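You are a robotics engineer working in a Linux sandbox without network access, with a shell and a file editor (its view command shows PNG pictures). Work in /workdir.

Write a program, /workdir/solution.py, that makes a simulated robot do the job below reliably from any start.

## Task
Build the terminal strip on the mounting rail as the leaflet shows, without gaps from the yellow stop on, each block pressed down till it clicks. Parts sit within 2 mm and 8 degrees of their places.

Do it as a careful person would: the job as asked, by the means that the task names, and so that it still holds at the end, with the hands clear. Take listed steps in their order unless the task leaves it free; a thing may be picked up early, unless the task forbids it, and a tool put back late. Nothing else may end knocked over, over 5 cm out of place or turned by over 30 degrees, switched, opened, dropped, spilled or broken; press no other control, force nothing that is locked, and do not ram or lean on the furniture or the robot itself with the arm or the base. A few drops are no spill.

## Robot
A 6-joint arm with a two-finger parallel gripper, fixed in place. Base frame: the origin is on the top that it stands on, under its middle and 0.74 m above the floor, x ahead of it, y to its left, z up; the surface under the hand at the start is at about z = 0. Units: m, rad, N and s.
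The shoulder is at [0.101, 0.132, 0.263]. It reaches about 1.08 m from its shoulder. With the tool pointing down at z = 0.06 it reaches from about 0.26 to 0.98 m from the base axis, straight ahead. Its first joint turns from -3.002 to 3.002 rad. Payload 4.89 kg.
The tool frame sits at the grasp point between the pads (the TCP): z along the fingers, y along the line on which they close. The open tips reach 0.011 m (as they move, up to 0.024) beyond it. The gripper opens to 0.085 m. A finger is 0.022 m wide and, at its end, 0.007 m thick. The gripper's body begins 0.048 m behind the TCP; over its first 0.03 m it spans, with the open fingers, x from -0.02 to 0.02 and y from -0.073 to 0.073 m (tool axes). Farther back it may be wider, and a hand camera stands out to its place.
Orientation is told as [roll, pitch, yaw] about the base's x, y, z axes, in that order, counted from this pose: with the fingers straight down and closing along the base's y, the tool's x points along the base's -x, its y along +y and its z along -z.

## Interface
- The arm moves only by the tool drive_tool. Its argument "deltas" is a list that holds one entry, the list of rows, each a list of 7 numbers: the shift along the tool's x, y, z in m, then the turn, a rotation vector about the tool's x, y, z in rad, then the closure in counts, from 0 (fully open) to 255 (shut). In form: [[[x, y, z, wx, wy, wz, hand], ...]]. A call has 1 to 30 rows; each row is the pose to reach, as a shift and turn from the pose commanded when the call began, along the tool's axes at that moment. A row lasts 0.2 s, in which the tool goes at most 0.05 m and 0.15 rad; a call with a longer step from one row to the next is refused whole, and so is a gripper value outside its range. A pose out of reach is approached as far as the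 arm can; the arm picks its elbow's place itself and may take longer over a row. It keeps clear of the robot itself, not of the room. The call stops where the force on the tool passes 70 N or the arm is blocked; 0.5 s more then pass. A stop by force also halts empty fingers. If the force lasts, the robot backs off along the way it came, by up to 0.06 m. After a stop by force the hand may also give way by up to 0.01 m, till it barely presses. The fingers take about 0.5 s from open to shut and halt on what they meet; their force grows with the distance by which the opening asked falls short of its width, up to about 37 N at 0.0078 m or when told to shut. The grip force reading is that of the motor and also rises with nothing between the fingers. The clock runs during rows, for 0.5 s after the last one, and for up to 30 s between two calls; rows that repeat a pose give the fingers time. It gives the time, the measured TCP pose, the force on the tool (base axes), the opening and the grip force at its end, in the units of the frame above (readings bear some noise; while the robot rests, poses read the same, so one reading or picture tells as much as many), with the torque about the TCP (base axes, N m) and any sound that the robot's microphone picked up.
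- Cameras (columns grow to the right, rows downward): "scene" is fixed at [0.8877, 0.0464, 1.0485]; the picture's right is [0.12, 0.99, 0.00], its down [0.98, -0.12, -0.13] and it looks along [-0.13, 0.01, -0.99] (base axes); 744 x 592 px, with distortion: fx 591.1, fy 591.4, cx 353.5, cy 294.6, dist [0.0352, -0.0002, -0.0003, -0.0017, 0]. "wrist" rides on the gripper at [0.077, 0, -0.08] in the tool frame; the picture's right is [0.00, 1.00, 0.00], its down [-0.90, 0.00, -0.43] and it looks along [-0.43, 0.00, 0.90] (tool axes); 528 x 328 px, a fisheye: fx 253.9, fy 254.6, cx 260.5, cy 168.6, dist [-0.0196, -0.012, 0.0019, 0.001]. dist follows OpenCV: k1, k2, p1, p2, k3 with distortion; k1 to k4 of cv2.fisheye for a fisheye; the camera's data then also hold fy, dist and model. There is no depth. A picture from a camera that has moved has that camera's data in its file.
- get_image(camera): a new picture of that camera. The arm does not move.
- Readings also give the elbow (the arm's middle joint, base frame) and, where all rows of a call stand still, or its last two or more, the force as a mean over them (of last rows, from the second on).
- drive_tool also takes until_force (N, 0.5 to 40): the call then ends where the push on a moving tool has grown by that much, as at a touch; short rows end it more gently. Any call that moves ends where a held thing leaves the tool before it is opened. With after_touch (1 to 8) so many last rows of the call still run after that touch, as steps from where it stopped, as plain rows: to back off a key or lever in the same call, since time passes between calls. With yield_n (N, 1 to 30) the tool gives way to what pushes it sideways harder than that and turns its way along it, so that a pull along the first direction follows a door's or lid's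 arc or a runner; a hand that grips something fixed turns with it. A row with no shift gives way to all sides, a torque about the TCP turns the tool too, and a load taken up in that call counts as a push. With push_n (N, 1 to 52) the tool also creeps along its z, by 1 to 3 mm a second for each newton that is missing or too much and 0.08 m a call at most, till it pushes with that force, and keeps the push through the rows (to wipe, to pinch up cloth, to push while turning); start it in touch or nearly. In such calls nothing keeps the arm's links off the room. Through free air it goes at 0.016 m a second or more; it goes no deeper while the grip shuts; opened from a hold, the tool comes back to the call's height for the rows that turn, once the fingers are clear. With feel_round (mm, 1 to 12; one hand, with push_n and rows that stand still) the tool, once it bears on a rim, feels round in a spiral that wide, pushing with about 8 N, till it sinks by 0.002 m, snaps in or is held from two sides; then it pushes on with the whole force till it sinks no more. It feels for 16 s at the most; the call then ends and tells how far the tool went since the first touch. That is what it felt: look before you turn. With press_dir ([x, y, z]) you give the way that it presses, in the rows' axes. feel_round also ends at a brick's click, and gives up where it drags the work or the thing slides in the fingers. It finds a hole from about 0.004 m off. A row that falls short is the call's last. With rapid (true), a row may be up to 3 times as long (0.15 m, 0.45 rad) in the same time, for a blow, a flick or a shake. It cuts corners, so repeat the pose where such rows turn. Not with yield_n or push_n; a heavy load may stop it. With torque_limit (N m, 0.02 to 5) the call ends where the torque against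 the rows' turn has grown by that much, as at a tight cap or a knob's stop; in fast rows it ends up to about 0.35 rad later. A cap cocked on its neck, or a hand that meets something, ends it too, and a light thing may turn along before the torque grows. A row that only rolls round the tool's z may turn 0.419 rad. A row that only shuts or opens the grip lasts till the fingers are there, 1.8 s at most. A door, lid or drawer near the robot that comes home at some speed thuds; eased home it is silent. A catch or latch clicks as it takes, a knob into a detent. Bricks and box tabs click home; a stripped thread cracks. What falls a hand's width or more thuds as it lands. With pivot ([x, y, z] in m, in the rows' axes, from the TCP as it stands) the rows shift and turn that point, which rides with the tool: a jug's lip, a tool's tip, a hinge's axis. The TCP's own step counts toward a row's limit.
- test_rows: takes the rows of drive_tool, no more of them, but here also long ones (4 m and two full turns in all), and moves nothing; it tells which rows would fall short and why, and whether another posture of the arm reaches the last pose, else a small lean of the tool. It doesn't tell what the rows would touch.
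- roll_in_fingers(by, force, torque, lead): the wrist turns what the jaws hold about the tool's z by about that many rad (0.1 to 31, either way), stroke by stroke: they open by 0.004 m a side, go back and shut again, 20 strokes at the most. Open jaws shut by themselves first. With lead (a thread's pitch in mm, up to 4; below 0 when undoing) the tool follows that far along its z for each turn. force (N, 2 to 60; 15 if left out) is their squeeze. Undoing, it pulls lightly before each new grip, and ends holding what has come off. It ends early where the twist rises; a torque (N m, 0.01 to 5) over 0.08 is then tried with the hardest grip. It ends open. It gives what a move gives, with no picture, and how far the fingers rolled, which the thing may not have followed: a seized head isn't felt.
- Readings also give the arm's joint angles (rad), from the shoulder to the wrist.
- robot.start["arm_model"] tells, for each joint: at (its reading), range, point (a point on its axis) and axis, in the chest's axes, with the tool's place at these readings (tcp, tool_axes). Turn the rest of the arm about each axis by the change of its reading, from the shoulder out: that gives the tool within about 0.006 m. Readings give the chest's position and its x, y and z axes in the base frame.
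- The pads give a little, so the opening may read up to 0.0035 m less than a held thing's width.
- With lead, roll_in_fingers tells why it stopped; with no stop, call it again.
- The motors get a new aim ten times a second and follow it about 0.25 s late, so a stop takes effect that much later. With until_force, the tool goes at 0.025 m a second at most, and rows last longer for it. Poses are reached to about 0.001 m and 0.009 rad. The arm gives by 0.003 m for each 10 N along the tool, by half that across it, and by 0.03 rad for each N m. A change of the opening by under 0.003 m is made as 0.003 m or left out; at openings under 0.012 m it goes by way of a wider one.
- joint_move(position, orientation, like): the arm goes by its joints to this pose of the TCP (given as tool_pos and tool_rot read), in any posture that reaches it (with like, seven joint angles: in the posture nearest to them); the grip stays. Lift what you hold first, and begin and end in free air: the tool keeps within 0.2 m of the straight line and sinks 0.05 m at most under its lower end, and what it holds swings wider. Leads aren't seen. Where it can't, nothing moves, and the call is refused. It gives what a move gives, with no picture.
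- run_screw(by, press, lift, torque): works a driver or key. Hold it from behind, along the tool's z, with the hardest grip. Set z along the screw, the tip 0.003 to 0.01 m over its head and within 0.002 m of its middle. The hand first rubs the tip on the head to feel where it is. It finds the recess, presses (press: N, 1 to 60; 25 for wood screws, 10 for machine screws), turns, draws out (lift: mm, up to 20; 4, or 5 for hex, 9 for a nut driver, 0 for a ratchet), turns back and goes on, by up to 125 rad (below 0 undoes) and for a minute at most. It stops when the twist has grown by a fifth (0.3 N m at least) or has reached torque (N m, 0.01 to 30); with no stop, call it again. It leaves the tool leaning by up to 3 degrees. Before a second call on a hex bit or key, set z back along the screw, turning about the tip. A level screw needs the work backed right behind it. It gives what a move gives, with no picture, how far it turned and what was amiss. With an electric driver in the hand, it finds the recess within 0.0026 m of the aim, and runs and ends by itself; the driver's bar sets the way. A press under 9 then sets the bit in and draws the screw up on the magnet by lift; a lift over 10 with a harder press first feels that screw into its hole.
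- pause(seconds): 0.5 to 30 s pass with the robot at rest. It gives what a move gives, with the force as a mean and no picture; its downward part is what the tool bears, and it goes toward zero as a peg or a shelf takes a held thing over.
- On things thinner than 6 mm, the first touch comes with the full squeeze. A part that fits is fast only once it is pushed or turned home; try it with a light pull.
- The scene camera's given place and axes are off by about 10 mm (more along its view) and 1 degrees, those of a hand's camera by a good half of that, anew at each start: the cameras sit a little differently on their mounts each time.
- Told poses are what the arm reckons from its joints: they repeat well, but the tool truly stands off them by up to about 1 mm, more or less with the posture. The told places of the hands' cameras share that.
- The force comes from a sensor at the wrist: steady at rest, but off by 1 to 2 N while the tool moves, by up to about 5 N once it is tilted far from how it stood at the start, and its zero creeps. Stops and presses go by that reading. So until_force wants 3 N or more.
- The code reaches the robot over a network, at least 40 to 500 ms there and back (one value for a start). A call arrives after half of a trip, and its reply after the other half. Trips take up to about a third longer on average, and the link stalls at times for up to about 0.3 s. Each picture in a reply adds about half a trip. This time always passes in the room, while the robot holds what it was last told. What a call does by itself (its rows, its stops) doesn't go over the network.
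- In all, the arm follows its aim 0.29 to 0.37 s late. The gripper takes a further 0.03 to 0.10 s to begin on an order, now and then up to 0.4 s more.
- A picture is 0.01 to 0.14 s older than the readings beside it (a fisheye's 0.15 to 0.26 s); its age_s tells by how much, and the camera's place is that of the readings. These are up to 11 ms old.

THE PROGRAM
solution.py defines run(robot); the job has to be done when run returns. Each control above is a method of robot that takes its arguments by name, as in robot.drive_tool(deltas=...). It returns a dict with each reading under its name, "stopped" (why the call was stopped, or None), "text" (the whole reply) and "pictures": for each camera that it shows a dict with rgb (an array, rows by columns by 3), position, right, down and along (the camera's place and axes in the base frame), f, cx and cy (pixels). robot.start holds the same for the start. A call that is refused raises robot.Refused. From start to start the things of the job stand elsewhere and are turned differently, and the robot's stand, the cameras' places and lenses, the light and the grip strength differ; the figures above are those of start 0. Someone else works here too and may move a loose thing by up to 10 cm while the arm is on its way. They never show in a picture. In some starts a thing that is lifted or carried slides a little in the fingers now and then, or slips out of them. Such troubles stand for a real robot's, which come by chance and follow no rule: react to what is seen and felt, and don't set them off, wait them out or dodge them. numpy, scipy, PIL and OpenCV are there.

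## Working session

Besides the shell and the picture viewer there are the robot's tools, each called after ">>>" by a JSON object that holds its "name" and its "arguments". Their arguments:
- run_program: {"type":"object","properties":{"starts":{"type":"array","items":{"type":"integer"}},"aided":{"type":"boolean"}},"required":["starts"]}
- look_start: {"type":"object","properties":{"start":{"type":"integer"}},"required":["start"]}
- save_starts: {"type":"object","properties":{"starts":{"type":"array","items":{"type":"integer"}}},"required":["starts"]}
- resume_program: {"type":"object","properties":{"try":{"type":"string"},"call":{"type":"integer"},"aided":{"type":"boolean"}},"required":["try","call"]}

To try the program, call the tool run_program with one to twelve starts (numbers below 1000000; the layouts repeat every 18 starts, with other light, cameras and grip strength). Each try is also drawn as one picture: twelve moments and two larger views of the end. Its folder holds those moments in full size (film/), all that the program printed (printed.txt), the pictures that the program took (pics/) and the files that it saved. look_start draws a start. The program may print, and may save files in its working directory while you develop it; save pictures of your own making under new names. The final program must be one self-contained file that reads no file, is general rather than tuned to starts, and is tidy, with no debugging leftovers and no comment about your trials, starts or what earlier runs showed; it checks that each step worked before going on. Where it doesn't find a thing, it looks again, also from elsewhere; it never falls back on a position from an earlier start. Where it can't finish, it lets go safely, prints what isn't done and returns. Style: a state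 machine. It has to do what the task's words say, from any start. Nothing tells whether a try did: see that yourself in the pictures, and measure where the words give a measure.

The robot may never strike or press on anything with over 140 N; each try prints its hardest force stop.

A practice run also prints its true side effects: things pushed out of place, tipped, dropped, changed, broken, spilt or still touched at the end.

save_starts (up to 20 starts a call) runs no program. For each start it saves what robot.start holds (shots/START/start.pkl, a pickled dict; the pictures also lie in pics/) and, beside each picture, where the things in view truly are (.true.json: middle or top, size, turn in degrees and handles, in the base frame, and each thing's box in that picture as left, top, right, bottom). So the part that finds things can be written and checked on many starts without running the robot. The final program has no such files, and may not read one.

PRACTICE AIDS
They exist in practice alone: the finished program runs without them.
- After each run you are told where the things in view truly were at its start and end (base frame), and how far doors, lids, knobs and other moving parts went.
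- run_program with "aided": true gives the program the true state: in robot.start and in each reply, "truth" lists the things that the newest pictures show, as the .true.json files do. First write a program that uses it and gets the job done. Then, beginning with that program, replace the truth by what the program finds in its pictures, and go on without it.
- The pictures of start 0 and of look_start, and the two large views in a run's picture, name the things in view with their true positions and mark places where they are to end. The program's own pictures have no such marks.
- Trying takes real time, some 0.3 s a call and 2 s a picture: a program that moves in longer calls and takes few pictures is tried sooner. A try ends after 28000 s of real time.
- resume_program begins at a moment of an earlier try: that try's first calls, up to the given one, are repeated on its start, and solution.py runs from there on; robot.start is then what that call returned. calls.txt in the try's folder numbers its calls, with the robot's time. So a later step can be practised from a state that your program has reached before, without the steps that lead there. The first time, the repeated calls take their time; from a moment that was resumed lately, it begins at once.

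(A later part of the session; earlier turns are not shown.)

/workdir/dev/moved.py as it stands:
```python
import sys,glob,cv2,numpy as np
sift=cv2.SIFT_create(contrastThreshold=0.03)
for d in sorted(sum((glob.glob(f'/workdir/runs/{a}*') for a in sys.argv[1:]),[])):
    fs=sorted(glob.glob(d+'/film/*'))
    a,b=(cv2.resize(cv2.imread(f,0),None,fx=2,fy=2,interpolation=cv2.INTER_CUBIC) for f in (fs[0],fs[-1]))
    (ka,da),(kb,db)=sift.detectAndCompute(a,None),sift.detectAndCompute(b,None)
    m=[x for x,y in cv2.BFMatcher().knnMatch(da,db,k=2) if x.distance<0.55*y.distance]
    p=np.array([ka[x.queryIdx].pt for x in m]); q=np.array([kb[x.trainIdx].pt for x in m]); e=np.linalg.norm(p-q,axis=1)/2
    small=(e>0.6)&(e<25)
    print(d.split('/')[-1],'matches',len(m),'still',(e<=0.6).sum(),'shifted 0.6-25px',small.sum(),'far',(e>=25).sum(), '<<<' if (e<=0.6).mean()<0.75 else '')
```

>>> {"name": "run_program", "arguments": {"starts": [400,401,402,403,404,405,406,407,408]}}

```text
start 400: the program ran to its end; ended at 685 s after 357 calls; force stops 0; side effects: none; picture: runs/042_start400/film.png
truly, at the start (base frame, m): jumper bridge middle [0.585, 0.487, 0.014], turned 100.0 degrees; white group marker middle [0.445, 0.339, 0.015], turned -102.0 degrees; jumper bridge middle [0.551, 0.216, 0.014], turned -62.0 degrees; yellow group marker middle [0.506, 0.439, 0.015], turned 174.0 degrees; end stop middle [0.798, 0.628, 0.03], turned -119.0 degrees; grey terminal middle [0.755, 0.551, 0.033], turned -119.0 degrees; grey terminal middle [0.693, 0.636, 0.033], turned -119.0 degrees; grey terminal middle [0.411, 0.161, 0.033], turned -142.0 degrees; earth terminal middle [0.777, 0.589, 0.033], turned -119.0 degrees; partition plate middle [0.352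, 0.237, 0.037], turned -142.0 degrees; red terminal middle [0.671, 0.597, 0.033], turned -119.0 degrees; red terminal middle [0.446, 0.188, 0.033], turned -142.0 degrees; blue terminal middle [0.734, 0.512, 0.033], turned -119.0 degrees; blue terminal middle [0.376, 0.134, 0.033], turned -142.0 degrees; earth terminal middle [0.341, 0.107, 0.033], turned -142.0 degrees; end stop middle [0.317, 0.21, 0.03], turned -142.0 degrees
truly, at the end (base frame, m): jumper bridge middle [0.55, 0.352, 0.072], turned 45.0 degrees; white group marker middle [0.6, 0.402, 0.067], turned -135.0 degrees; jumper bridge middle [0.533, 0.335, 0.072], turned 44.0 degrees; yellow group marker middle [0.512, 0.314, 0.067], turned -135.0 degrees; end stop middle [0.512, 0.314, 0.044], turned -135.0 degrees; grey terminal middle [0.583, 0.385, 0.046], turned -135.0 degrees; grey terminal middle [0.592, 0.394, 0.046], turned -135.0 degrees; grey terminal middle [0.574, 0.377, 0.046], turned -135.0 degrees; earth terminal middle [0.52, 0.322, 0.046], turned -136.0 degrees; partition plate middle [0.56, 0.362, 0.051], turned -135.0 degrees; red terminal middle [0.554, 0.356, 0.046], turned -135.0 degrees; red terminal middle [0.546, 0.348, 0.046], turned -135.0 degrees; blue terminal middle [0.537, 0.339, 0.046], turned -135.0 degrees; blue terminal middle [0.528, 0.331, 0.046], turned -136.0 degrees; earth terminal middle [0.566, 0.368, 0.046], turned -135.0 degrees; end stop middle [0.6, 0.402, 0.044], turned -135.0 degrees
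The terminal strip is built.

start 401: the program ran to its end; ended at 753 s after 374 calls; force stops 0; side effects: none; picture: runs/042_start401/film.png
truly, at the start (base frame, m): jumper bridge middle [0.276, -0.812, 0.014], turned -118.0 degrees; white group marker middle [0.29, -0.574, 0.015], turned -137.0 degrees; jumper bridge middle [0.337, -0.451, 0.014], turned -163.0 degrees; yellow group marker middle [0.422, -0.337, 0.015], turned -55.0 degrees; end stop middle [0.464, -0.868, 0.03], turned 95.0 degrees; grey terminal middle [0.456, -0.78, 0.033], turned 95.0 degrees; grey terminal middle [0.555, -0.816, 0.033], turned 95.0 degrees; grey terminal middle [0.34, -0.306, 0.033], turned 124.0 degrees; earth terminal middle [0.46, -0.824, 0.033], turned 95.0 degrees; partition plate middle [0.419, -0.252, 0.037], turned 124.0 degrees; red terminal middle [0.552, -0.772, 0.033], turned 95.0 degrees; red terminal middle [0.365, -0.342, 0.033], turned 124.0 degrees; blue terminal middle [0.452, -0.737, 0.033], turned 95.0 degrees; blue terminal middle [0.315, -0.27, 0.033], turned 124.0 degrees; earth terminal middle [0.29, -0.234, 0.033], turned 124.0 degrees; end stop middle [0.394, -0.216, 0.03], turned 124.0 degrees
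truly, at the end (base frame, m): jumper bridge middle [0.411, -0.538, 0.072], turned -90.0 degrees; white group marker middle [0.41, -0.608, 0.067], turned -90.0 degrees; jumper bridge middle [0.41, -0.514, 0.072], turned 90.0 degrees; yellow group marker middle [0.41, -0.484, 0.067], turned -90.0 degrees; end stop middle [0.41, -0.484, 0.044], turned 90.0 degrees; grey terminal middle [0.41, -0.597, 0.046], turned 90.0 degrees; grey terminal middle [0.41, -0.572, 0.046], turned 90.0 degrees; grey terminal middle [0.41, -0.585, 0.046], turned 90.0 degrees; earth terminal middle [0.41, -0.495, 0.046], turned 90.0 degrees; partition plate middle [0.41, -0.552, 0.051], turned 90.0 degrees; red terminal middle [0.41, -0.532, 0.046], turned 90.0 degrees; red terminal middle [0.41, -0.544, 0.046], turned 90.0 degrees; blue terminal middle [0.41, -0.519, 0.046], turned 90.0 degrees; blue terminal middle [0.41, -0.507, 0.046], turned 90.0 degrees; earth terminal middle [0.41, -0.56, 0.046], turned -90.0 degrees; end stop middle [0.41, -0.608, 0.044], turned 90.0 degrees
The terminal strip is built.

start 402: the program ran to its end; ended at 625 s after 354 calls; force stops 0; side effects: none; picture: runs/042_start402/film.png
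truly, at the start (base frame, m): jumper bridge middle [0.544, -0.271, 0.014], turned -47.0 degrees; white group marker middle [0.417, -0.107, 0.015], turned 155.0 degrees; jumper bridge middle [0.651, -0.309, 0.014], turned -34.0 degrees; yellow group marker middle [0.78, -0.15, 0.015], turned -60.0 degrees; end stop middle [0.601, 0.114, 0.03], turned -61.0 degrees; grey terminal middle [0.643, 0.037, 0.033], turned -61.0 degrees; grey terminal middle [0.538, 0.029, 0.033], turned -61.0 degrees; grey terminal middle [0.87, -0.289, 0.033], turned -54.0 degrees; earth terminal middle [0.622, 0.075, 0.033], turned -61.0 degrees; partition plate middle [0.793, -0.345, 0.037], turned -54.0 degrees; red terminal middle [0.559, -0.009, 0.033], turned -61.0 degrees; red terminal middle [0.844, -0.253, 0.033], turned -54.0 degrees; blue terminal middle [0.665, -0.002, 0.033], turned -61.0 degrees; blue terminal middle [0.896, -0.324, 0.033], turned -54.0 degrees; earth terminal middle [0.922, -0.36, 0.033], turned -54.0 degrees; end stop middle [0.819, -0.381, 0.03], turned -54.0 degrees
truly, at the end (base frame, m): jumper bridge middle [0.673, -0.192, 0.072], turned -45.0 degrees; white group marker middle [0.624, -0.143, 0.067], turned 135.0 degrees; jumper bridge middle [0.69, -0.209, 0.072], turned -45.0 degrees; yellow group marker middle [0.712, -0.23, 0.067], turned -45.0 degrees; end stop middle [0.712, -0.23, 0.044], turned -45.0 degrees; grey terminal middle [0.649, -0.168, 0.046], turned -45.0 degrees; grey terminal middle [0.64, -0.159, 0.046], turned -45.0 degrees; grey terminal middle [0.632, -0.15, 0.046], turned -45.0 degrees; earth terminal middle [0.657, -0.176, 0.046], turned -45.0 degrees; partition plate middle [0.663, -0.182, 0.051], turned -45.0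 degrees; red terminal middle [0.678, -0.197, 0.046], turned -45.0 degrees; red terminal middle [0.669, -0.188, 0.046], turned -45.0 degrees; blue terminal middle [0.695, -0.214, 0.046], turned -45.0 degrees; blue terminal middle [0.686, -0.205, 0.046], turned -45.0 degrees; earth terminal middle [0.704, -0.222, 0.046], turned -45.0 degrees; end stop middle [0.624, -0.143, 0.044], turned -45.0 degrees
The terminal strip is built.

start 403: the program ran to its end; ended at 637 s after 366 calls; force stops 0; side effects: none; picture: runs/042_start403/film.png
truly, at the start (base frame, m): jumper bridge middle [0.197, -0.419, 0.014], turned 38.0 degrees; white group marker middle [0.62, -0.49, 0.015], turned 80.0 degrees; jumper bridge middle [0.826, -0.556, 0.014], turned 7.0 degrees; yellow group marker middle [0.925, -0.322, 0.015], turned -156.0 degrees; end stop middle [0.252, -0.448, 0.03], turned 8.0 degrees; grey terminal middle [0.339, -0.435, 0.033], turned 8.0 degrees; grey terminal middle [0.309, -0.537, 0.033], turned 8.0 degrees; grey terminal middle [0.777, -0.354, 0.033], turned -8.0 degrees; earth terminal middle [0.295, -0.442, 0.033], turned 8.0 degrees; partition plate middle [0.764, -0.449, 0.037], turned -8.0 degrees; red terminal middle [0.353, -0.53, 0.033], turned 8.0 degrees; red terminal middle [0.734, -0.348, 0.033], turned -8.0 degrees; blue terminal middle [0.382, -0.429, 0.033], turned 8.0 degrees; blue terminal middle [0.821, -0.36, 0.033], turned -8.0 degrees; earth terminal middle [0.865, -0.366, 0.033], turned -8.0 degrees; end stop middle [0.808, -0.455, 0.03], turned -8.0 degrees
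truly, at the end (base frame, m): jumper bridge middle [0.562, -0.41, 0.072], turned 0.0 degrees; white group marker middle [0.492, -0.41, 0.067], turned 0.0 degrees; jumper bridge middle [0.586, -0.41, 0.072], turned 0.0 degrees; yellow group marker middle [0.616, -0.41, 0.067], turned 180.0 degrees; end stop middle [0.616, -0.41, 0.044], turned 0.0 degrees; grey terminal middle [0.503, -0.41, 0.046], turned 0.0 degrees; grey terminal middle [0.528, -0.41, 0.046], turned 0.0 degrees; grey terminal middle [0.515, -0.41, 0.046], turned 0.0 degrees; earth terminal middle [0.605, -0.41, 0.046], turned 0.0 degrees; partition plate middle [0.548, -0.41, 0.051], turned 0.0 degrees; red terminal middle [0.568, -0.41, 0.046], turned 0.0 degrees; red terminal middle [0.556, -0.41, 0.046], turned 0.0 degrees; blue terminal middle [0.593, -0.41, 0.046], turned 0.0 degrees; blue terminal middle [0.58, -0.41, 0.046], turned 0.0 degrees; earth terminal middle [0.54, -0.41, 0.046], turned 0.0 degrees; end stop middle [0.492, -0.41, 0.044], turned 1.0 degrees
The terminal strip is built.

start 404: the program ran to its end; ended at 751 s after 376 calls; force stops 0; side effects: none; picture: runs/042_start404/film.png
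truly, at the start (base frame, m): jumper bridge middle [0.699, 0.386, 0.014], turned -32.0 degrees; white group marker middle [0.555, 0.503, 0.015], turned 44.0 degrees; jumper bridge middle [0.448, 0.346, 0.014], turned 129.0 degrees; yellow group marker middle [0.607, 0.237, 0.015], turned -146.0 degrees; end stop middle [0.727, 0.615, 0.03], turned -142.0 degrees; grey terminal middle [0.658, 0.561, 0.033], turned -142.0 degrees; grey terminal middle [0.633, 0.663, 0.033], turned -142.0 degrees; grey terminal middle [0.439, 0.133, 0.033], turned -154.0 degrees; earth terminal middle [0.692, 0.588, 0.033], turned -142.0 degrees; partition plate middle [0.397, 0.22, 0.037], turned -154.0 degrees; red terminal middle [0.598, 0.636, 0.033], turned -142.0 degrees; red terminal middle [0.478, 0.152, 0.033], turned -154.0 degrees; blue terminal middle [0.623, 0.533, 0.033], turned -142.0 degrees; blue terminal middle [0.399, 0.114, 0.033], turned -154.0 degrees; earth terminal middle [0.359, 0.095, 0.033], turned -154.0 degrees; end stop middle [0.358, 0.201, 0.03], turned -154.0 degrees
truly, at the end (base frame, m): jumper bridge middle [0.533, 0.335, 0.072], turned 45.0 degrees; white group marker middle [0.6, 0.402, 0.067], turned 45.0 degrees; jumper bridge middle [0.55, 0.353, 0.072], turned 45.0 degrees; yellow group marker middle [0.512, 0.314, 0.067], turned -135.0 degrees; end stop middle [0.512, 0.314, 0.044], turned -135.0 degrees; grey terminal middle [0.592, 0.394, 0.046], turned -135.0 degrees; grey terminal middle [0.575, 0.377, 0.046], turned -135.0 degrees; grey terminal middle [0.583, 0.385, 0.046], turned -135.0 degrees; earth terminal middle [0.566, 0.368, 0.046], turned -135.0 degrees; partition plate middle [0.56, 0.362, 0.051], turned -135.0 degrees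; red terminal middle [0.546, 0.348, 0.046], turned -135.0 degrees; red terminal middle [0.554, 0.356, 0.046], turned -135.0 degrees; blue terminal middle [0.528, 0.33, 0.046], turned -135.0 degrees; blue terminal middle [0.537, 0.339, 0.046], turned -135.0 degrees; earth terminal middle [0.52, 0.322, 0.046], turned -135.0 degrees; end stop middle [0.6, 0.402, 0.044], turned -135.0 degrees
Setback: the move was stopped: stopped in row 5: the held thing left the tool; the commanded pose is now the measured one
The terminal strip is built.

start 405: the program ran to its end; ended at 759 s after 372 calls; force stops 0; side effects: none; picture: runs/042_start405/film.png
truly, at the start (base frame, m): jumper bridge middle [0.668, 0.66, 0.014], turned 80.0 degrees; white group marker middle [0.865, 0.527, 0.015], turned 107.0 degrees; jumper bridge middle [0.518, 0.449, 0.014], turned 32.0 degrees; yellow group marker middle [0.63, 0.371, 0.013], turned 142.0 degrees; end stop middle [0.787, 0.549, 0.03], turned -133.0 degrees; grey terminal middle [0.727, 0.485, 0.033], turned -133.0 degrees; grey terminal middle [0.686, 0.583, 0.033], turned -133.0 degrees; grey terminal middle [0.523, 0.143, 0.033], turned -108.0 degrees; earth terminal middle [0.757, 0.517, 0.033], turned -133.0 degrees; partition plate middle [0.432, 0.172, 0.037], turned -108.0 degrees; red terminal middle [0.656, 0.55, 0.033], turned -133.0 degrees; red terminal middle [0.536, 0.185, 0.033], turned -108.0 degrees; blue terminal middle [0.697, 0.453, 0.033], turned -133.0 degrees; blue terminal middle [0.509, 0.101, 0.033], turned -108.0 degrees; earth terminal middle [0.496, 0.059, 0.033], turned -108.0 degrees; end stop middle [0.418, 0.13, 0.03], turned -108.0 degrees
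truly, at the end (base frame, m): jumper bridge middle [0.55, 0.353, 0.072], turned 45.0 degrees; white group marker middle [0.6, 0.402, 0.067], turned 45.0 degrees; jumper bridge middle [0.533, 0.335, 0.072], turned 45.0 degrees; yellow group marker middle [0.512, 0.314, 0.067], turned -135.0 degrees; end stop middle [0.512, 0.314, 0.044], turned -135.0 degrees; grey terminal middle [0.592, 0.394, 0.046], turned -135.0 degrees; grey terminal middle [0.583, 0.385, 0.046], turned -135.0 degrees; grey terminal middle [0.574, 0.377, 0.046], turned -135.0 degrees; earth terminal middle [0.566, 0.368, 0.046], turned -135.0 degrees; partition plate middle [0.56, 0.362, 0.051], turned -135.0 degrees; red terminal middle [0.554, 0.356, 0.046], turned -135.0 degrees; red terminal middle [0.546, 0.348, 0.046], turned -134.0 degrees; blue terminal middle [0.537, 0.339, 0.046], turned -135.0 degrees; blue terminal middle [0.528, 0.331, 0.046], turned -135.0 degrees; earth terminal middle [0.52, 0.322, 0.046], turned -135.0 degrees; end stop middle [0.6, 0.402, 0.044], turned -135.0 degrees
The terminal strip is built.

start 406: the program ran to its end; ended at 631 s after 375 calls; force stops 0; side effects: none; picture: runs/042_start406/film.png
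truly, at the start (base frame, m): jumper bridge middle [0.18, -0.407, 0.014], turned 57.0 degrees; white group marker middle [0.567, -0.332, 0.015], turned 124.0 degrees; jumper bridge middle [0.653, -0.329, 0.014], turned -61.0 degrees; yellow group marker middle [0.928, -0.307, 0.015], turned -86.0 degrees; end stop middle [0.297, -0.446, 0.03], turned -24.0 degrees; grey terminal middle [0.378, -0.481, 0.033], turned -24.0 degrees; grey terminal middle [0.299, -0.551, 0.033], turned -24.0 degrees; grey terminal middle [0.774, -0.285, 0.033], turned -6.0 degrees; earth terminal middle [0.338, -0.464, 0.033], turned -24.0 degrees; partition plate middle [0.764, -0.381, 0.037], turned -6.0 degrees; red terminal middle [0.34, -0.569, 0.033], turned -24.0 degrees; red terminal middle [0.73, -0.281, 0.033], turned -6.0 degrees; blue terminal middle [0.418, -0.499, 0.033], turned -24.0 degrees; blue terminal middle [0.817, -0.29, 0.033], turned -6.0 degrees; earth terminal middle [0.861, -0.294, 0.033], turned -6.0 degrees; end stop middle [0.807, -0.385, 0.03], turned -6.0 degrees
truly, at the end (base frame, m): jumper bridge middle [0.586, -0.41, 0.072], turned 1.0 degrees; white group marker middle [0.492, -0.41, 0.067], turned 180.0 degrees; jumper bridge middle [0.562, -0.41, 0.072], turned 180.0 degrees; yellow group marker middle [0.616, -0.41, 0.067], turned 180.0 degrees; end stop middle [0.492, -0.41, 0.044], turned 0.0 degrees; grey terminal middle [0.503, -0.41, 0.046], turned 0.0 degrees; grey terminal middle [0.515, -0.41, 0.046], turned 0.0 degrees; grey terminal middle [0.527, -0.41, 0.046], turned 1.0 degrees; earth terminal middle [0.54, -0.41, 0.046], turned 0.0 degrees; partition plate middle [0.548, -0.41, 0.051], turned 0.0 degrees; red terminal middle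 [0.556, -0.41, 0.046], turned 0.0 degrees; red terminal middle [0.568, -0.41, 0.046], turned 0.0 degrees; blue terminal middle [0.58, -0.41, 0.046], turned 0.0 degrees; blue terminal middle [0.593, -0.41, 0.046], turned 0.0 degrees; earth terminal middle [0.605, -0.41, 0.046], turned 0.0 degrees; end stop middle [0.616, -0.41, 0.044], turned 1.0 degrees
The terminal strip is built.

start 407: the program ran to its end; ended at 624 s after 356 calls; force stops 0; side effects: none; picture: runs/042_start407/film.png
truly, at the start (base frame, m): jumper bridge middle [0.484, 0.419, 0.014], turned 50.0 degrees; white group marker middle [0.771, 0.663, 0.015], turned -65.0 degrees; jumper bridge middle [0.256, 0.274, 0.014], turned 22.0 degrees; yellow group marker middle [0.599, 0.275, 0.015], turned 81.0 degrees; end stop middle [0.688, 0.64, 0.03], turned -127.0 degrees; grey terminal middle [0.636, 0.57, 0.033], turned -127.0 degrees; grey terminal middle [0.585, 0.663, 0.033], turned -127.0 degrees; grey terminal middle [0.497, 0.083, 0.033], turned -157.0 degrees; earth terminal middle [0.662, 0.605, 0.033], turned -127.0 degrees; partition plate middle [0.46, 0.171, 0.037], turned -157.0 degrees; red terminal middle [0.559, 0.627, 0.033], turned -127.0 degrees; red terminal middle [0.537, 0.1, 0.033], turned -157.0 degrees; blue terminal middle [0.609, 0.535, 0.033], turned -127.0 degrees; blue terminal middle [0.456, 0.066, 0.033], turned -157.0 degrees; earth terminal middle [0.416, 0.048, 0.033], turned -157.0 degrees; end stop middle [0.419, 0.154, 0.03], turned -157.0 degrees
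truly, at the end (base frame, m): jumper bridge middle [0.55, 0.352, 0.072], turned 45.0 degrees; white group marker middle [0.6, 0.402, 0.067], turned -135.0 degrees; jumper bridge middle [0.533, 0.335, 0.072], turned 45.0 degrees; yellow group marker middle [0.512, 0.314, 0.067], turned 45.0 degrees; end stop middle [0.6, 0.402, 0.044], turned -135.0 degrees; grey terminal middle [0.592, 0.394, 0.046], turned -134.0 degrees; grey terminal middle [0.583, 0.385, 0.046], turned -134.0 degrees; grey terminal middle [0.574, 0.377, 0.046], turned -135.0 degrees; earth terminal middle [0.566, 0.368, 0.046], turned -135.0 degrees; partition plate middle [0.56, 0.362, 0.051], turned -135.0 degrees; red terminal middle [0.554, 0.356, 0.046], turned -135.0 degrees; red terminal middle [0.546, 0.348, 0.046], turned -135.0 degrees; blue terminal middle [0.537, 0.339, 0.046], turned -135.0 degrees; blue terminal middle [0.528, 0.331, 0.046], turned -135.0 degrees; earth terminal middle [0.52, 0.322, 0.046], turned -135.0 degrees; end stop middle [0.512, 0.314, 0.044], turned -135.0 degrees
The terminal strip is built.

start 408: the program ran to its end; ended at 946 s after 429 calls; force stops 0; side effects: none; picture: runs/042_start408/film.png
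truly, at the start (base frame, m): jumper bridge middle [0.496, -0.352, 0.004], turned -139.0 degrees; white group marker middle [0.573, -0.458, 0.015], turned -170.0 degrees; jumper bridge middle [1.036, -0.228, 0.014], turned 20.0 degrees; yellow group marker middle [0.541, -0.282, 0.013], turned 26.0 degrees; end stop middle [0.3, -0.284, 0.03], turned -5.0 degrees; grey terminal middle [0.387, -0.291, 0.033], turned -5.0 degrees; grey terminal middle [0.336, -0.383, 0.033], turned -5.0 degrees; grey terminal middle [0.872, -0.172, 0.033], turned 3.0 degrees; earth terminal middle [0.344, -0.288, 0.033], turned -5.0 degrees; partition plate middle [0.877, -0.267, 0.037], turned 3.0 degrees; red terminal middle [0.38, -0.387, 0.033], turned -5.0 degrees; red terminal middle [0.828, -0.174, 0.033], turned 3.0 degrees; blue terminal middle [0.431, -0.295, 0.033], turned -5.0 degrees; blue terminal middle [0.916, -0.169, 0.033], turned 3.0 degrees; earth terminal middle [0.96, -0.167, 0.033], turned 3.0 degrees; end stop middle [0.921, -0.265, 0.03], turned 3.0 degrees
truly, at the end (base frame, m): jumper bridge middle [0.686, -0.31, 0.072], turned 0.0 degrees; white group marker middle [0.592, -0.31, 0.067], turned -180.0 degrees; jumper bridge middle [0.662, -0.31, 0.072], turned 0.0 degrees; yellow group marker middle [0.716, -0.31, 0.067], turned 0.0 degrees; end stop middle [0.716, -0.31, 0.044], turned 0.0 degrees; grey terminal middle [0.603, -0.31, 0.046], turned -1.0 degrees; grey terminal middle [0.628, -0.31, 0.046], turned 1.0 degrees; grey terminal middle [0.615, -0.31, 0.046], turned 0.0 degrees; earth terminal middle [0.64, -0.31, 0.046], turned 0.0 degrees; partition plate middle [0.648, -0.31, 0.051], turned 0.0 degrees; red terminal middle [0.668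, -0.31, 0.046], turned 0.0 degrees; red terminal middle [0.656, -0.31, 0.046], turned 0.0 degrees; blue terminal middle [0.693, -0.31, 0.046], turned 0.0 degrees; blue terminal middle [0.68, -0.31, 0.046], turned 0.0 degrees; earth terminal middle [0.705, -0.31, 0.046], turned 0.0 degrees; end stop middle [0.592, -0.31, 0.044], turned 0.0 degrees
Setback: the move was stopped: stopped in row 9: the held thing left the tool; the commanded pose is now the measured one
Setback: the move was stopped: stopped in row 10: the held thing left the tool; the commanded pose is now the measured one
The terminal strip is built.
```

>>> {"name": "run_program", "arguments": {"starts": [409,410,411,412,413,414,415,416,417]}}

```text
start 409: the program ran to its end; ended at 688 s after 386 calls; force stops 0; side effects: none; picture: runs/043_start409/film.png
truly, at the start (base frame, m): jumper bridge middle [0.881, -0.265, 0.014], turned -52.0 degrees; white group marker middle [0.848, -0.445, 0.013], turned 114.0 degrees; jumper bridge middle [0.499, -0.375, 0.022], turned 113.0 degrees; yellow group marker middle [0.509, -0.427, 0.015], turned 135.0 degrees; end stop middle [0.807, -0.509, 0.03], turned 159.0 degrees; grey terminal middle [0.725, -0.478, 0.033], turned 159.0 degrees; grey terminal middle [0.8, -0.404, 0.033], turned 159.0 degrees; grey terminal middle [0.239, -0.476, 0.033], turned 146.0 degrees; earth terminal middle [0.766, -0.494, 0.033], turned 159.0 degrees; partition plate middle [0.293, -0.397, 0.037], turned 146.0 degrees; red terminal middle [0.759, -0.388, 0.033], turned 159.0 degrees; red terminal middle [0.276, -0.501, 0.033], turned 146.0 degrees; blue terminal middle [0.684, -0.462, 0.033], turned 159.0 degrees; blue terminal middle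 [0.203, -0.451, 0.033], turned 146.0 degrees; earth terminal middle [0.167, -0.426, 0.033], turned 146.0 degrees; end stop middle [0.257, -0.372, 0.03], turned 146.0 degrees
truly, at the end (base frame, m): jumper bridge middle [0.488, -0.34, 0.072], turned 0.0 degrees; white group marker middle [0.558, -0.34, 0.067], turned 179.0 degrees; jumper bridge middle [0.463, -0.34, 0.072], turned -179.0 degrees; yellow group marker middle [0.434, -0.34, 0.067], turned -180.0 degrees; end stop middle [0.558, -0.34, 0.044], turned -180.0 degrees; grey terminal middle [0.547, -0.34, 0.046], turned -180.0 degrees; grey terminal middle [0.523, -0.34, 0.046], turned 0.0 degrees; grey terminal middle [0.535, -0.34, 0.046], turned -180.0 degrees; earth terminal middle [0.51, -0.34, 0.046], turned -179.0 degrees; partition plate middle [0.502, -0.34, 0.051], turned -180.0 degrees; red terminal middle [0.482, -0.34, 0.046], turned -180.0 degrees; red terminal middle [0.494, -0.34, 0.046], turned -180.0 degrees; blue terminal middle [0.457, -0.34, 0.046], turned -179.0 degrees; blue terminal middle [0.47, -0.34, 0.046], turned -180.0 degrees; earth terminal middle [0.445, -0.34, 0.046], turned -180.0 degrees; end stop middle [0.434, -0.34, 0.044], turned -180.0 degrees
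Setback: the grey terminal is not between the jaws
The terminal strip is built.

start 410: the program ran to its end; ended at 744 s after 393 calls; force stops 0; side effects: none; picture: runs/043_start410/film.png
truly, at the start (base frame, m): jumper bridge middle [0.634, 0.38, 0.022], turned 12.0 degrees; white group marker middle [0.429, 0.38, 0.015], turned -29.0 degrees; jumper bridge middle [0.448, 0.342, 0.014], turned -25.0 degrees; yellow group marker middle [0.452, 0.288, 0.015], turned 105.0 degrees; end stop middle [0.91, 0.48, 0.03], turned -140.0 degrees; grey terminal middle [0.842, 0.424, 0.033], turned -140.0 degrees; grey terminal middle [0.814, 0.526, 0.033], turned -140.0 degrees; grey terminal middle [0.419, 0.171, 0.033], turned -123.0 degrees; earth terminal middle [0.876, 0.452, 0.033], turned -140.0 degrees; partition plate middle [0.338, 0.222, 0.037], turned -123.0 degrees; red terminal middle [0.781, 0.497, 0.033], turned -140.0 degrees; red terminal middle [0.443, 0.208, 0.033], turned -123.0 degrees; blue terminal middle [0.809, 0.395, 0.033], turned -140.0 degrees; blue terminal middle [0.396, 0.133, 0.033], turned -123.0 degrees; earth terminal middle [0.372, 0.096, 0.033], turned -123.0 degrees; end stop middle [0.315, 0.185, 0.03], turned -123.0 degrees
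truly, at the end (base frame, m): jumper bridge middle [0.533, 0.335, 0.072], turned 45.0 degrees; white group marker middle [0.6, 0.402, 0.067], turned 45.0 degrees; jumper bridge middle [0.55, 0.353, 0.072], turned 45.0 degrees; yellow group marker middle [0.512, 0.314, 0.067], turned 45.0 degrees; end stop middle [0.512, 0.314, 0.044], turned -135.0 degrees; grey terminal middle [0.592, 0.394, 0.046], turned -135.0 degrees; grey terminal middle [0.575, 0.377, 0.046], turned -135.0 degrees; grey terminal middle [0.583, 0.385, 0.046], turned -135.0 degrees; earth terminal middle [0.52, 0.322, 0.046], turned -135.0 degrees; partition plate middle [0.56, 0.362, 0.051], turned -135.0 degrees; red terminal middle [0.554, 0.356, 0.046], turned -135.0 degrees; red terminal middle [0.546, 0.348, 0.046], turned -135.0 degrees; blue terminal middle [0.537, 0.339, 0.046], turned -135.0 degrees; blue terminal middle [0.528, 0.33, 0.046], turned -135.0 degrees; earth terminal middle [0.566, 0.368, 0.046], turned 45.0 degrees; end stop middle [0.6, 0.402, 0.044], turned -135.0 degrees
Setback: the hand met something on its way down to the jumper
Setback: the move was stopped: stopped in row 26: the held thing left the tool; the commanded pose is now the measured one
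The terminal strip is built.

start 411: the program ran to its end; ended at 703 s after 374 calls; force stops 0; side effects: none; picture: runs/043_start411/film.png
truly, at the start (base frame, m): jumper bridge middle [0.468, 0.484, 0.014], turned -35.0 degrees; white group marker middle [0.766, 0.721, 0.015], turned 112.0 degrees; jumper bridge middle [0.47, 0.378, 0.022], turned 42.0 degrees; yellow group marker middle [0.382, 0.459, 0.015], turned -72.0 degrees; end stop middle [0.658, 0.633, 0.03], turned -148.0 degrees; grey terminal middle [0.583, 0.586, 0.033], turned -148.0 degrees; grey terminal middle [0.569, 0.69, 0.033], turned -148.0 degrees; grey terminal middle [0.443, 0.169, 0.033], turned -129.0 degrees; earth terminal middle [0.62, 0.609, 0.033], turned -148.0 degrees; partition plate middle [0.369, 0.229, 0.037], turned -129.0 degrees; red terminal middle [0.532, 0.667, 0.033], turned -148.0 degrees; red terminal middle [0.471, 0.203, 0.033], turned -129.0 degrees; blue terminal middle [0.546, 0.562, 0.033], turned -148.0 degrees; blue terminal middle [0.416, 0.135, 0.033], turned -129.0 degrees; earth terminal middle [0.388, 0.1, 0.033], turned -129.0 degrees; end stop middle [0.341, 0.195, 0.03], turned -129.0 degrees
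truly, at the end (base frame, m): jumper bridge middle [0.498, 0.371, 0.072], turned 45.0 degrees; white group marker middle [0.564, 0.437, 0.067], turned 45.0 degrees; jumper bridge middle [0.515, 0.388, 0.072], turned 45.0 degrees; yellow group marker middle [0.476, 0.349, 0.067], turned -135.0 degrees; end stop middle [0.564, 0.437, 0.044], turned -135.0 degrees; grey terminal middle [0.556, 0.429, 0.046], turned -135.0 degrees; grey terminal middle [0.548, 0.421, 0.046], turned -135.0 degrees; grey terminal middle [0.539, 0.412, 0.046], turned -135.0 degrees; earth terminal middle [0.53, 0.403, 0.046], turned -135.0 degrees; partition plate middle [0.525, 0.398, 0.051], turned -135.0 degrees; red terminal middle [0.51, 0.383, 0.046], turned -135.0 degrees; red terminal middle [0.519, 0.392, 0.046], turned -135.0 degrees; blue terminal middle [0.502, 0.375, 0.046], turned -135.0 degrees; blue terminal middle [0.493, 0.366, 0.046], turned -135.0 degrees; earth terminal middle [0.484, 0.357, 0.046], turned -135.0 degrees; end stop middle [0.476, 0.349, 0.044], turned -135.0 degrees
The terminal strip is built.

start 412: the program ran to its end; ended at 722 s after 376 calls; force stops 0; side effects: none; picture: runs/043_start412/film.png
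truly, at the start (base frame, m): jumper bridge middle [0.713, 0.687, 0.014], turned 1.0 degrees; white group marker middle [0.644, 0.322, 0.005], turned 133.0 degrees; jumper bridge middle [0.593, 0.133, 0.014], turned 170.0 degrees; yellow group marker middle [0.266, 0.283, 0.015], turned 64.0 degrees; end stop middle [0.834, 0.505, 0.03], turned -151.0 degrees; grey terminal middle [0.757, 0.462, 0.033], turned -151.0 degrees; grey terminal middle [0.748, 0.567, 0.033], turned -151.0 degrees; grey terminal middle [0.527, 0.126, 0.033], turned -120.0 degrees; earth terminal middle [0.795, 0.484, 0.033], turned -151.0 degrees; partition plate middle [0.444, 0.174, 0.037], turned -120.0 degrees; red terminal middle [0.71, 0.546, 0.033], turned -151.0 degrees; red terminal middle [0.549, 0.164, 0.033], turned -120.0 degrees; blue terminal middle [0.719, 0.44, 0.033], turned -151.0 degrees; blue terminal middle [0.504, 0.088, 0.033], turned -120.0 degrees; earth terminal middle [0.482, 0.05, 0.033], turned -120.0 degrees; end stop middle [0.422, 0.136, 0.03], turned -120.0 degrees
truly, at the end (base frame, m): jumper bridge middle [0.533, 0.335, 0.072], turned 45.0 degrees; white group marker middle [0.6, 0.401, 0.067], turned -135.0 degrees; jumper bridge middle [0.55, 0.352, 0.072], turned -135.0 degrees; yellow group marker middle [0.512, 0.314, 0.067], turned 45.0 degrees; end stop middle [0.512, 0.314, 0.044], turned -135.0 degrees; grey terminal middle [0.592, 0.394, 0.046], turned -135.0 degrees; grey terminal middle [0.583, 0.385, 0.046], turned -135.0 degrees; grey terminal middle [0.575, 0.377, 0.046], turned -135.0 degrees; earth terminal middle [0.566, 0.368, 0.046], turned -135.0 degrees; partition plate middle [0.56, 0.362, 0.051], turned -135.0 degrees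; red terminal middle [0.554, 0.356, 0.046], turned -135.0 degrees; red terminal middle [0.546, 0.348, 0.046], turned -136.0 degrees; blue terminal middle [0.537, 0.339, 0.046], turned -135.0 degrees; blue terminal middle [0.528, 0.331, 0.046], turned -135.0 degrees; earth terminal middle [0.52, 0.322, 0.046], turned -135.0 degrees; end stop middle [0.6, 0.402, 0.044], turned -135.0 degrees
The terminal strip is built.

start 413: the program ran to its end; ended at 738 s after 400 calls; force stops 0; side effects: none; picture: runs/043_start413/film.png
truly, at the start (base frame, m): jumper bridge middle [0.472, 0.129, 0.011], turned -15.0 degrees; white group marker middle [0.675, 0.027, 0.015], turned -9.0 degrees; jumper bridge middle [0.601, -0.247, 0.014], turned 91.0 degrees; yellow group marker middle [0.546, -0.22, 0.015], turned -11.0 degrees; end stop middle [0.513, 0.09, 0.03], turned -39.0 degrees; grey terminal middle [0.581, 0.034, 0.033], turned -39.0 degrees; grey terminal middle [0.487, -0.012, 0.033], turned -39.0 degrees; grey terminal middle [0.927, -0.253, 0.033], turned -33.0 degrees; earth terminal middle [0.547, 0.062, 0.033], turned -39.0 degrees; partition plate middle [0.874, -0.333, 0.037], turned -33.0 degrees; red terminal middle [0.521, -0.04, 0.033], turned -39.0 degrees; red terminal middle [0.89, -0.229, 0.033], turned -33.0 degrees; blue terminal middle [0.615, 0.006, 0.033], turned -39.0 degrees; blue terminal middle [0.964, -0.276, 0.033], turned -33.0 degrees; earth terminal middle [1.0, -0.3, 0.033], turned -33.0 degrees; end stop middle [0.911, -0.357, 0.03], turned -33.0 degrees
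truly, at the end (base frame, m): jumper bridge middle [0.691, -0.21, 0.072], turned -45.0 degrees; white group marker middle [0.623, -0.143, 0.067], turned -45.0 degrees; jumper bridge middle [0.673, -0.192, 0.072], turned 135.0 degrees; yellow group marker middle [0.711, -0.23, 0.067], turned -45.0 degrees; end stop middle [0.624, -0.143, 0.044], turned -45.0 degrees; grey terminal middle [0.64, -0.159, 0.046], turned -45.0 degrees; grey terminal middle [0.632, -0.15, 0.046], turned -45.0 degrees; grey terminal middle [0.649, -0.168, 0.046], turned 135.0 degrees; earth terminal middle [0.657, -0.176, 0.046], turned -45.0 degrees; partition plate middle [0.663, -0.182, 0.051], turned -45.0 degrees; red terminal middle [0.669, -0.188, 0.046], turned -45.0 degrees; red terminal middle [0.678, -0.197, 0.046], turned -45.0 degrees; blue terminal middle [0.686, -0.205, 0.046], turned -45.0 degrees; blue terminal middle [0.695, -0.214, 0.046], turned -45.0 degrees; earth terminal middle [0.704, -0.222, 0.046], turned 135.0 degrees; end stop middle [0.712, -0.23, 0.044], turned 135.0 degrees
Setback: the jumper is not in its slot
The terminal strip is built.

start 414: the program ran to its end; ended at 801 s after 381 calls; force stops 0; side effects: none; picture: runs/043_start414/film.png
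truly, at the start (base frame, m): jumper bridge middle [0.441, -0.195, 0.014], turned 70.0 degrees; white group marker middle [0.646, -0.019, 0.009], turned 57.0 degrees; jumper bridge middle [0.767, 0.192, 0.014], turned -69.0 degrees; yellow group marker middle [0.885, 0.421, 0.015], turned -147.0 degrees; end stop middle [0.482, -0.122, 0.03], turned 57.0 degrees; grey terminal middle [0.531, -0.049, 0.033], turned 57.0 degrees; grey terminal middle [0.587, -0.138, 0.033], turned 57.0 degrees; grey terminal middle [0.796, 0.316, 0.033], turned 45.0 degrees; earth terminal middle [0.507, -0.086, 0.033], turned 57.0 degrees; partition plate middle [0.863, 0.247, 0.037], turned 45.0 degrees; red terminal middle [0.611, -0.102, 0.033], turned 57.0 degrees; red terminal middle [0.765, 0.285, 0.033], turned 45.0 degrees; blue terminal middle [0.555, -0.012, 0.033], turned 57.0 degrees; blue terminal middle [0.827, 0.346, 0.033], turned 45.0 degrees; earth terminal middle [0.859, 0.377, 0.033], turned 45.0 degrees; end stop middle [0.895, 0.278, 0.03], turned 45.0 degrees
truly, at the end (base frame, m): jumper bridge middle [0.705, 0.124, 0.072], turned -135.0 degrees; white group marker middle [0.638, 0.058, 0.067], turned 45.0 degrees; jumper bridge middle [0.688, 0.108, 0.072], turned -135.0 degrees; yellow group marker middle [0.726, 0.145, 0.067], turned -135.0 degrees; end stop middle [0.726, 0.146, 0.044], turned 45.0 degrees; grey terminal middle [0.646, 0.066, 0.046], turned 44.0 degrees; grey terminal middle [0.663, 0.083, 0.046], turned 45.0 degrees; grey terminal middle [0.654, 0.074, 0.046], turned 45.0 degrees; earth terminal middle [0.718, 0.138, 0.046], turned 45.0 degrees; partition plate middle [0.677, 0.097, 0.051], turned 45.0 degrees; red terminal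 middle [0.692, 0.112, 0.046], turned 45.0 degrees; red terminal middle [0.683, 0.103, 0.046], turned 45.0 degrees; blue terminal middle [0.709, 0.129, 0.046], turned 45.0 degrees; blue terminal middle [0.7, 0.12, 0.046], turned 45.0 degrees; earth terminal middle [0.672, 0.092, 0.046], turned 45.0 degrees; end stop middle [0.638, 0.058, 0.044], turned 45.0 degrees
The terminal strip is built.

start 415: the program ran to its end; ended at 979 s after 421 calls; force stops 0; side effects: none; picture: runs/043_start415/film.png
truly, at the start (base frame, m): jumper bridge middle [0.755, 0.691, 0.011], turned 35.0 degrees; white group marker middle [0.643, 0.452, 0.015], turned -167.0 degrees; jumper bridge middle [0.416, 0.248, 0.014], turned -36.0 degrees; yellow group marker middle [0.482, 0.302, 0.013], turned 135.0 degrees; end stop middle [0.704, 0.662, 0.03], turned -134.0 degrees; grey terminal middle [0.644, 0.598, 0.033], turned -134.0 degrees; grey terminal middle [0.605, 0.696, 0.033], turned -134.0 degrees; grey terminal middle [0.363, 0.161, 0.033], turned -157.0 degrees; earth terminal middle [0.674, 0.63, 0.033], turned -134.0 degrees; partition plate middle [0.326, 0.249, 0.037], turned -157.0 degrees; red terminal middle [0.574, 0.664, 0.033], turned -134.0 degrees; red terminal middle [0.404, 0.178, 0.033], turned -157.0 degrees; blue terminal middle [0.613, 0.566, 0.033], turned -134.0 degrees; blue terminal middle [0.323, 0.144, 0.033], turned -157.0 degrees; earth terminal middle [0.282, 0.127, 0.033], turned -157.0 degrees; end stop middle [0.286, 0.232, 0.03], turned -157.0 degrees
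truly, at the end (base frame, m): jumper bridge middle [0.498, 0.37, 0.072], turned -134.0 degrees; white group marker middle [0.565, 0.437, 0.067], turned -134.0 degrees; jumper bridge middle [0.515, 0.388, 0.072], turned -134.0 degrees; yellow group marker middle [0.477, 0.349, 0.067], turned 45.0 degrees; end stop middle [0.476, 0.349, 0.044], turned -135.0 degrees; grey terminal middle [0.556, 0.429, 0.046], turned -135.0 degrees; grey terminal middle [0.539, 0.412, 0.046], turned -135.0 degrees; grey terminal middle [0.548, 0.421, 0.046], turned -135.0 degrees; earth terminal middle [0.53, 0.403, 0.046], turned -135.0 degrees; partition plate middle [0.525, 0.398, 0.051], turned -135.0 degrees; red terminal middle [0.51, 0.383, 0.046], turned -134.0 degrees; red terminal middle [0.519, 0.392, 0.046], turned -134.0 degrees; blue terminal middle [0.502, 0.375, 0.046], turned -134.0 degrees; blue terminal middle [0.493, 0.366, 0.046], turned -134.0 degrees; earth terminal middle [0.484, 0.357, 0.046], turned 45.0 degrees; end stop middle [0.564, 0.437, 0.044], turned -135.0 degrees
Setback: the jumper is not between the jaws
The terminal strip is built.

start 416: the program ran to its end; ended at 788 s after 370 calls; force stops 0; side effects: none; picture: runs/043_start416/film.png
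truly, at the start (base frame, m): jumper bridge middle [0.848, -0.43, 0.014], turned 35.0 degrees; white group marker middle [0.446, -0.436, 0.015], turned 72.0 degrees; jumper bridge middle [0.381, -0.223, 0.014], turned 178.0 degrees; yellow group marker middle [0.573, -0.271, 0.015], turned -137.0 degrees; end stop middle [0.798, -0.488, 0.03], turned 170.0 degrees; grey terminal middle [0.712, -0.473, 0.033], turned 170.0 degrees; grey terminal middle [0.771, -0.386, 0.033], turned 170.0 degrees; grey terminal middle [0.247, -0.512, 0.033], turned 170.0 degrees; earth terminal middle [0.755, -0.48, 0.033], turned 170.0 degrees; partition plate middle [0.263, -0.418, 0.037], turned 170.0 degrees; red terminal middle [0.728, -0.378, 0.033], turned 170.0 degrees; red terminal middle [0.29, -0.52, 0.033], turned 170.0 degrees; blue terminal middle [0.668, -0.465, 0.033], turned 170.0 degrees; blue terminal middle [0.204, -0.505, 0.033], turned 170.0 degrees; earth terminal middle [0.16, -0.497, 0.033], turned 170.0 degrees; end stop middle [0.22, -0.41, 0.03], turned 170.0 degrees
truly, at the end (base frame, m): jumper bridge middle [0.464, -0.34, 0.072], turned 0.0 degrees; white group marker middle [0.558, -0.34, 0.067], turned 0.0 degrees; jumper bridge middle [0.488, -0.34, 0.072], turned 180.0 degrees; yellow group marker middle [0.434, -0.34, 0.067], turned 180.0 degrees; end stop middle [0.558, -0.34, 0.044], turned -180.0 degrees; grey terminal middle [0.547, -0.34, 0.046], turned -180.0 degrees; grey terminal middle [0.523, -0.34, 0.046], turned -180.0 degrees; grey terminal middle [0.535, -0.34, 0.046], turned -180.0 degrees; earth terminal middle [0.51, -0.34, 0.046], turned 180.0 degrees; partition plate middle [0.502, -0.34, 0.051], turned 180.0 degrees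; red terminal middle [0.494, -0.34, 0.046], turned 180.0 degrees; red terminal middle [0.482, -0.34, 0.046], turned 180.0 degrees; blue terminal middle [0.47, -0.34, 0.046], turned 180.0 degrees; blue terminal middle [0.457, -0.34, 0.046], turned 180.0 degrees; earth terminal middle [0.445, -0.34, 0.046], turned 180.0 degrees; end stop middle [0.434, -0.34, 0.044], turned -180.0 degrees
Setback: the grey terminal is not where it was
The terminal strip is built.

start 417: the program ran to its end; ended at 663 s after 382 calls; force stops 0; side effects: none; picture: runs/043_start417/film.png
truly, at the start (base frame, m): jumper bridge middle [0.683, 0.667, 0.022], turned 177.0 degrees; white group marker middle [0.657, 0.374, 0.015], turned -10.0 degrees; jumper bridge middle [0.406, 0.356, 0.014], turned 151.0 degrees; yellow group marker middle [0.532, 0.306, 0.015], turned 21.0 degrees; end stop middle [0.739, 0.608, 0.03], turned -120.0 degrees; grey terminal middle [0.695, 0.531, 0.033], turned -120.0 degrees; grey terminal middle [0.633, 0.617, 0.033], turned -120.0 degrees; grey terminal middle [0.389, 0.196, 0.033], turned -136.0 degrees; earth terminal middle [0.717, 0.569, 0.033], turned -120.0 degrees; partition plate middle [0.323, 0.266, 0.037], turned -136.0 degrees; red terminal middle [0.612, 0.578, 0.033], turned -120.0 degrees; red terminal middle [0.421, 0.226, 0.033], turned -136.0 degrees; blue terminal middle [0.673, 0.493, 0.033], turned -120.0 degrees; blue terminal middle [0.357, 0.166, 0.033], turned -136.0 degrees; earth terminal middle [0.325, 0.135, 0.033], turned -136.0 degrees; end stop middle [0.291, 0.235, 0.03], turned -136.0 degrees
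truly, at the end (base frame, m): jumper bridge middle [0.515, 0.388, 0.072], turned 45.0 degrees; white group marker middle [0.564, 0.437, 0.067], turned 45.0 degrees; jumper bridge middle [0.498, 0.37, 0.072], turned 45.0 degrees; yellow group marker middle [0.477, 0.349, 0.067], turned 45.0 degrees; end stop middle [0.476, 0.349, 0.044], turned -134.0 degrees; grey terminal middle [0.556, 0.429, 0.046], turned -135.0 degrees; grey terminal middle [0.548, 0.421, 0.046], turned -135.0 degrees; grey terminal middle [0.539, 0.412, 0.046], turned -135.0 degrees; earth terminal middle [0.53, 0.403, 0.046], turned -135.0 degrees; partition plate middle [0.525, 0.398, 0.051], turned -134.0 degrees; red terminal middle [0.519, 0.392, 0.046], turned -135.0 degrees; red terminal middle [0.51, 0.383, 0.046], turned -135.0 degrees; blue terminal middle [0.502, 0.375, 0.046], turned -135.0 degrees; blue terminal middle [0.493, 0.366, 0.046], turned -135.0 degrees; earth terminal middle [0.484, 0.357, 0.046], turned -135.0 degrees; end stop middle [0.564, 0.437, 0.044], turned -134.0 degrees
Setback: the move was stopped: stopped in row 5: the held thing left the tool; the commanded pose is now the measured one
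The terminal strip is built.
```

```bash
cd /workdir && python dev/moved.py 042 043
```

```text
042_start400 matches 894 still 892 shifted 0.6-25px 1 far 1 
042_start401 matches 734 still 721 shifted 0.6-25px 7 far 6 
042_start402 matches 665 still 656 shifted 0.6-25px 6 far 3 
042_start403 matches 842 still 832 shifted 0.6-25px 5 far 5 
042_start404 matches 935 still 932 shifted 0.6-25px 3 far 0 
042_start405 matches 740 still 738 shifted 0.6-25px 1 far 1 
042_start406 matches 902 still 892 shifted 0.6-25px 7 far 3 
042_start407 matches 592 still 589 shifted 0.6-25px 2 far 1 
042_start408 matches 810 still 802 shifted 0.6-25px 3 far 5 
043_start409 matches 809 still 802 shifted 0.6-25px 7 far 0 
043_start410 matches 1009 still 998 shifted 0.6-25px 3 far 8 
043_start411 matches 556 still 550 shifted 0.6-25px 1 far 5 
043_start412 matches 790 still 788 shifted 0.6-25px 2 far 0 
043_start413 matches 851 still 844 shifted 0.6-25px 6 far 1 
043_start414 matches 1438 still 1426 shifted 0.6-25px 10 far 2 
043_start415 matches 901 still 889 shifted 0.6-25px 3 far 9 
043_start416 matches 801 still 797 shifted 0.6-25px 1 far 3 
043_start417 matches 907 still 902 shifted 0.6-25px 3 far 2 
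```

```bash
cd /workdir && cat > dev/sheet.py <<'EOF'
import sys,glob,cv2,numpy as np
run,a,b=sys.argv[1],int(sys.argv[2]),int(sys.argv[3])
calls=[int(l.split()[0]) for l in open(f'runs/{run}/calls.txt') if 'get_image' in l]
pics=sorted(glob.glob(f'runs/{run}/pics/*.png')); pics=pics[len(pics)-len(calls):]
ims=[]
for c,p in zip(calls,pics):
    if a<=c<=b:
        im=cv2.resize(cv2.imread(p),(352,219)); cv2.putText(im,str(c),(5,20),0,0.7,(0,0,255),2); ims.append(im)
ims=ims[:20]
while len(ims)%4: ims.append(np.zeros_like(ims[0]))
cv2.imwrite(f'v/{run}.png',np.vstack([np.hstack(ims[i:i+4]) for i in range(0,len(ims),4)]))
EOF
python dev/sheet.py 043_start413 275 372; python dev/sheet.py 043_start410 265 365
```

```text
(no output)
```

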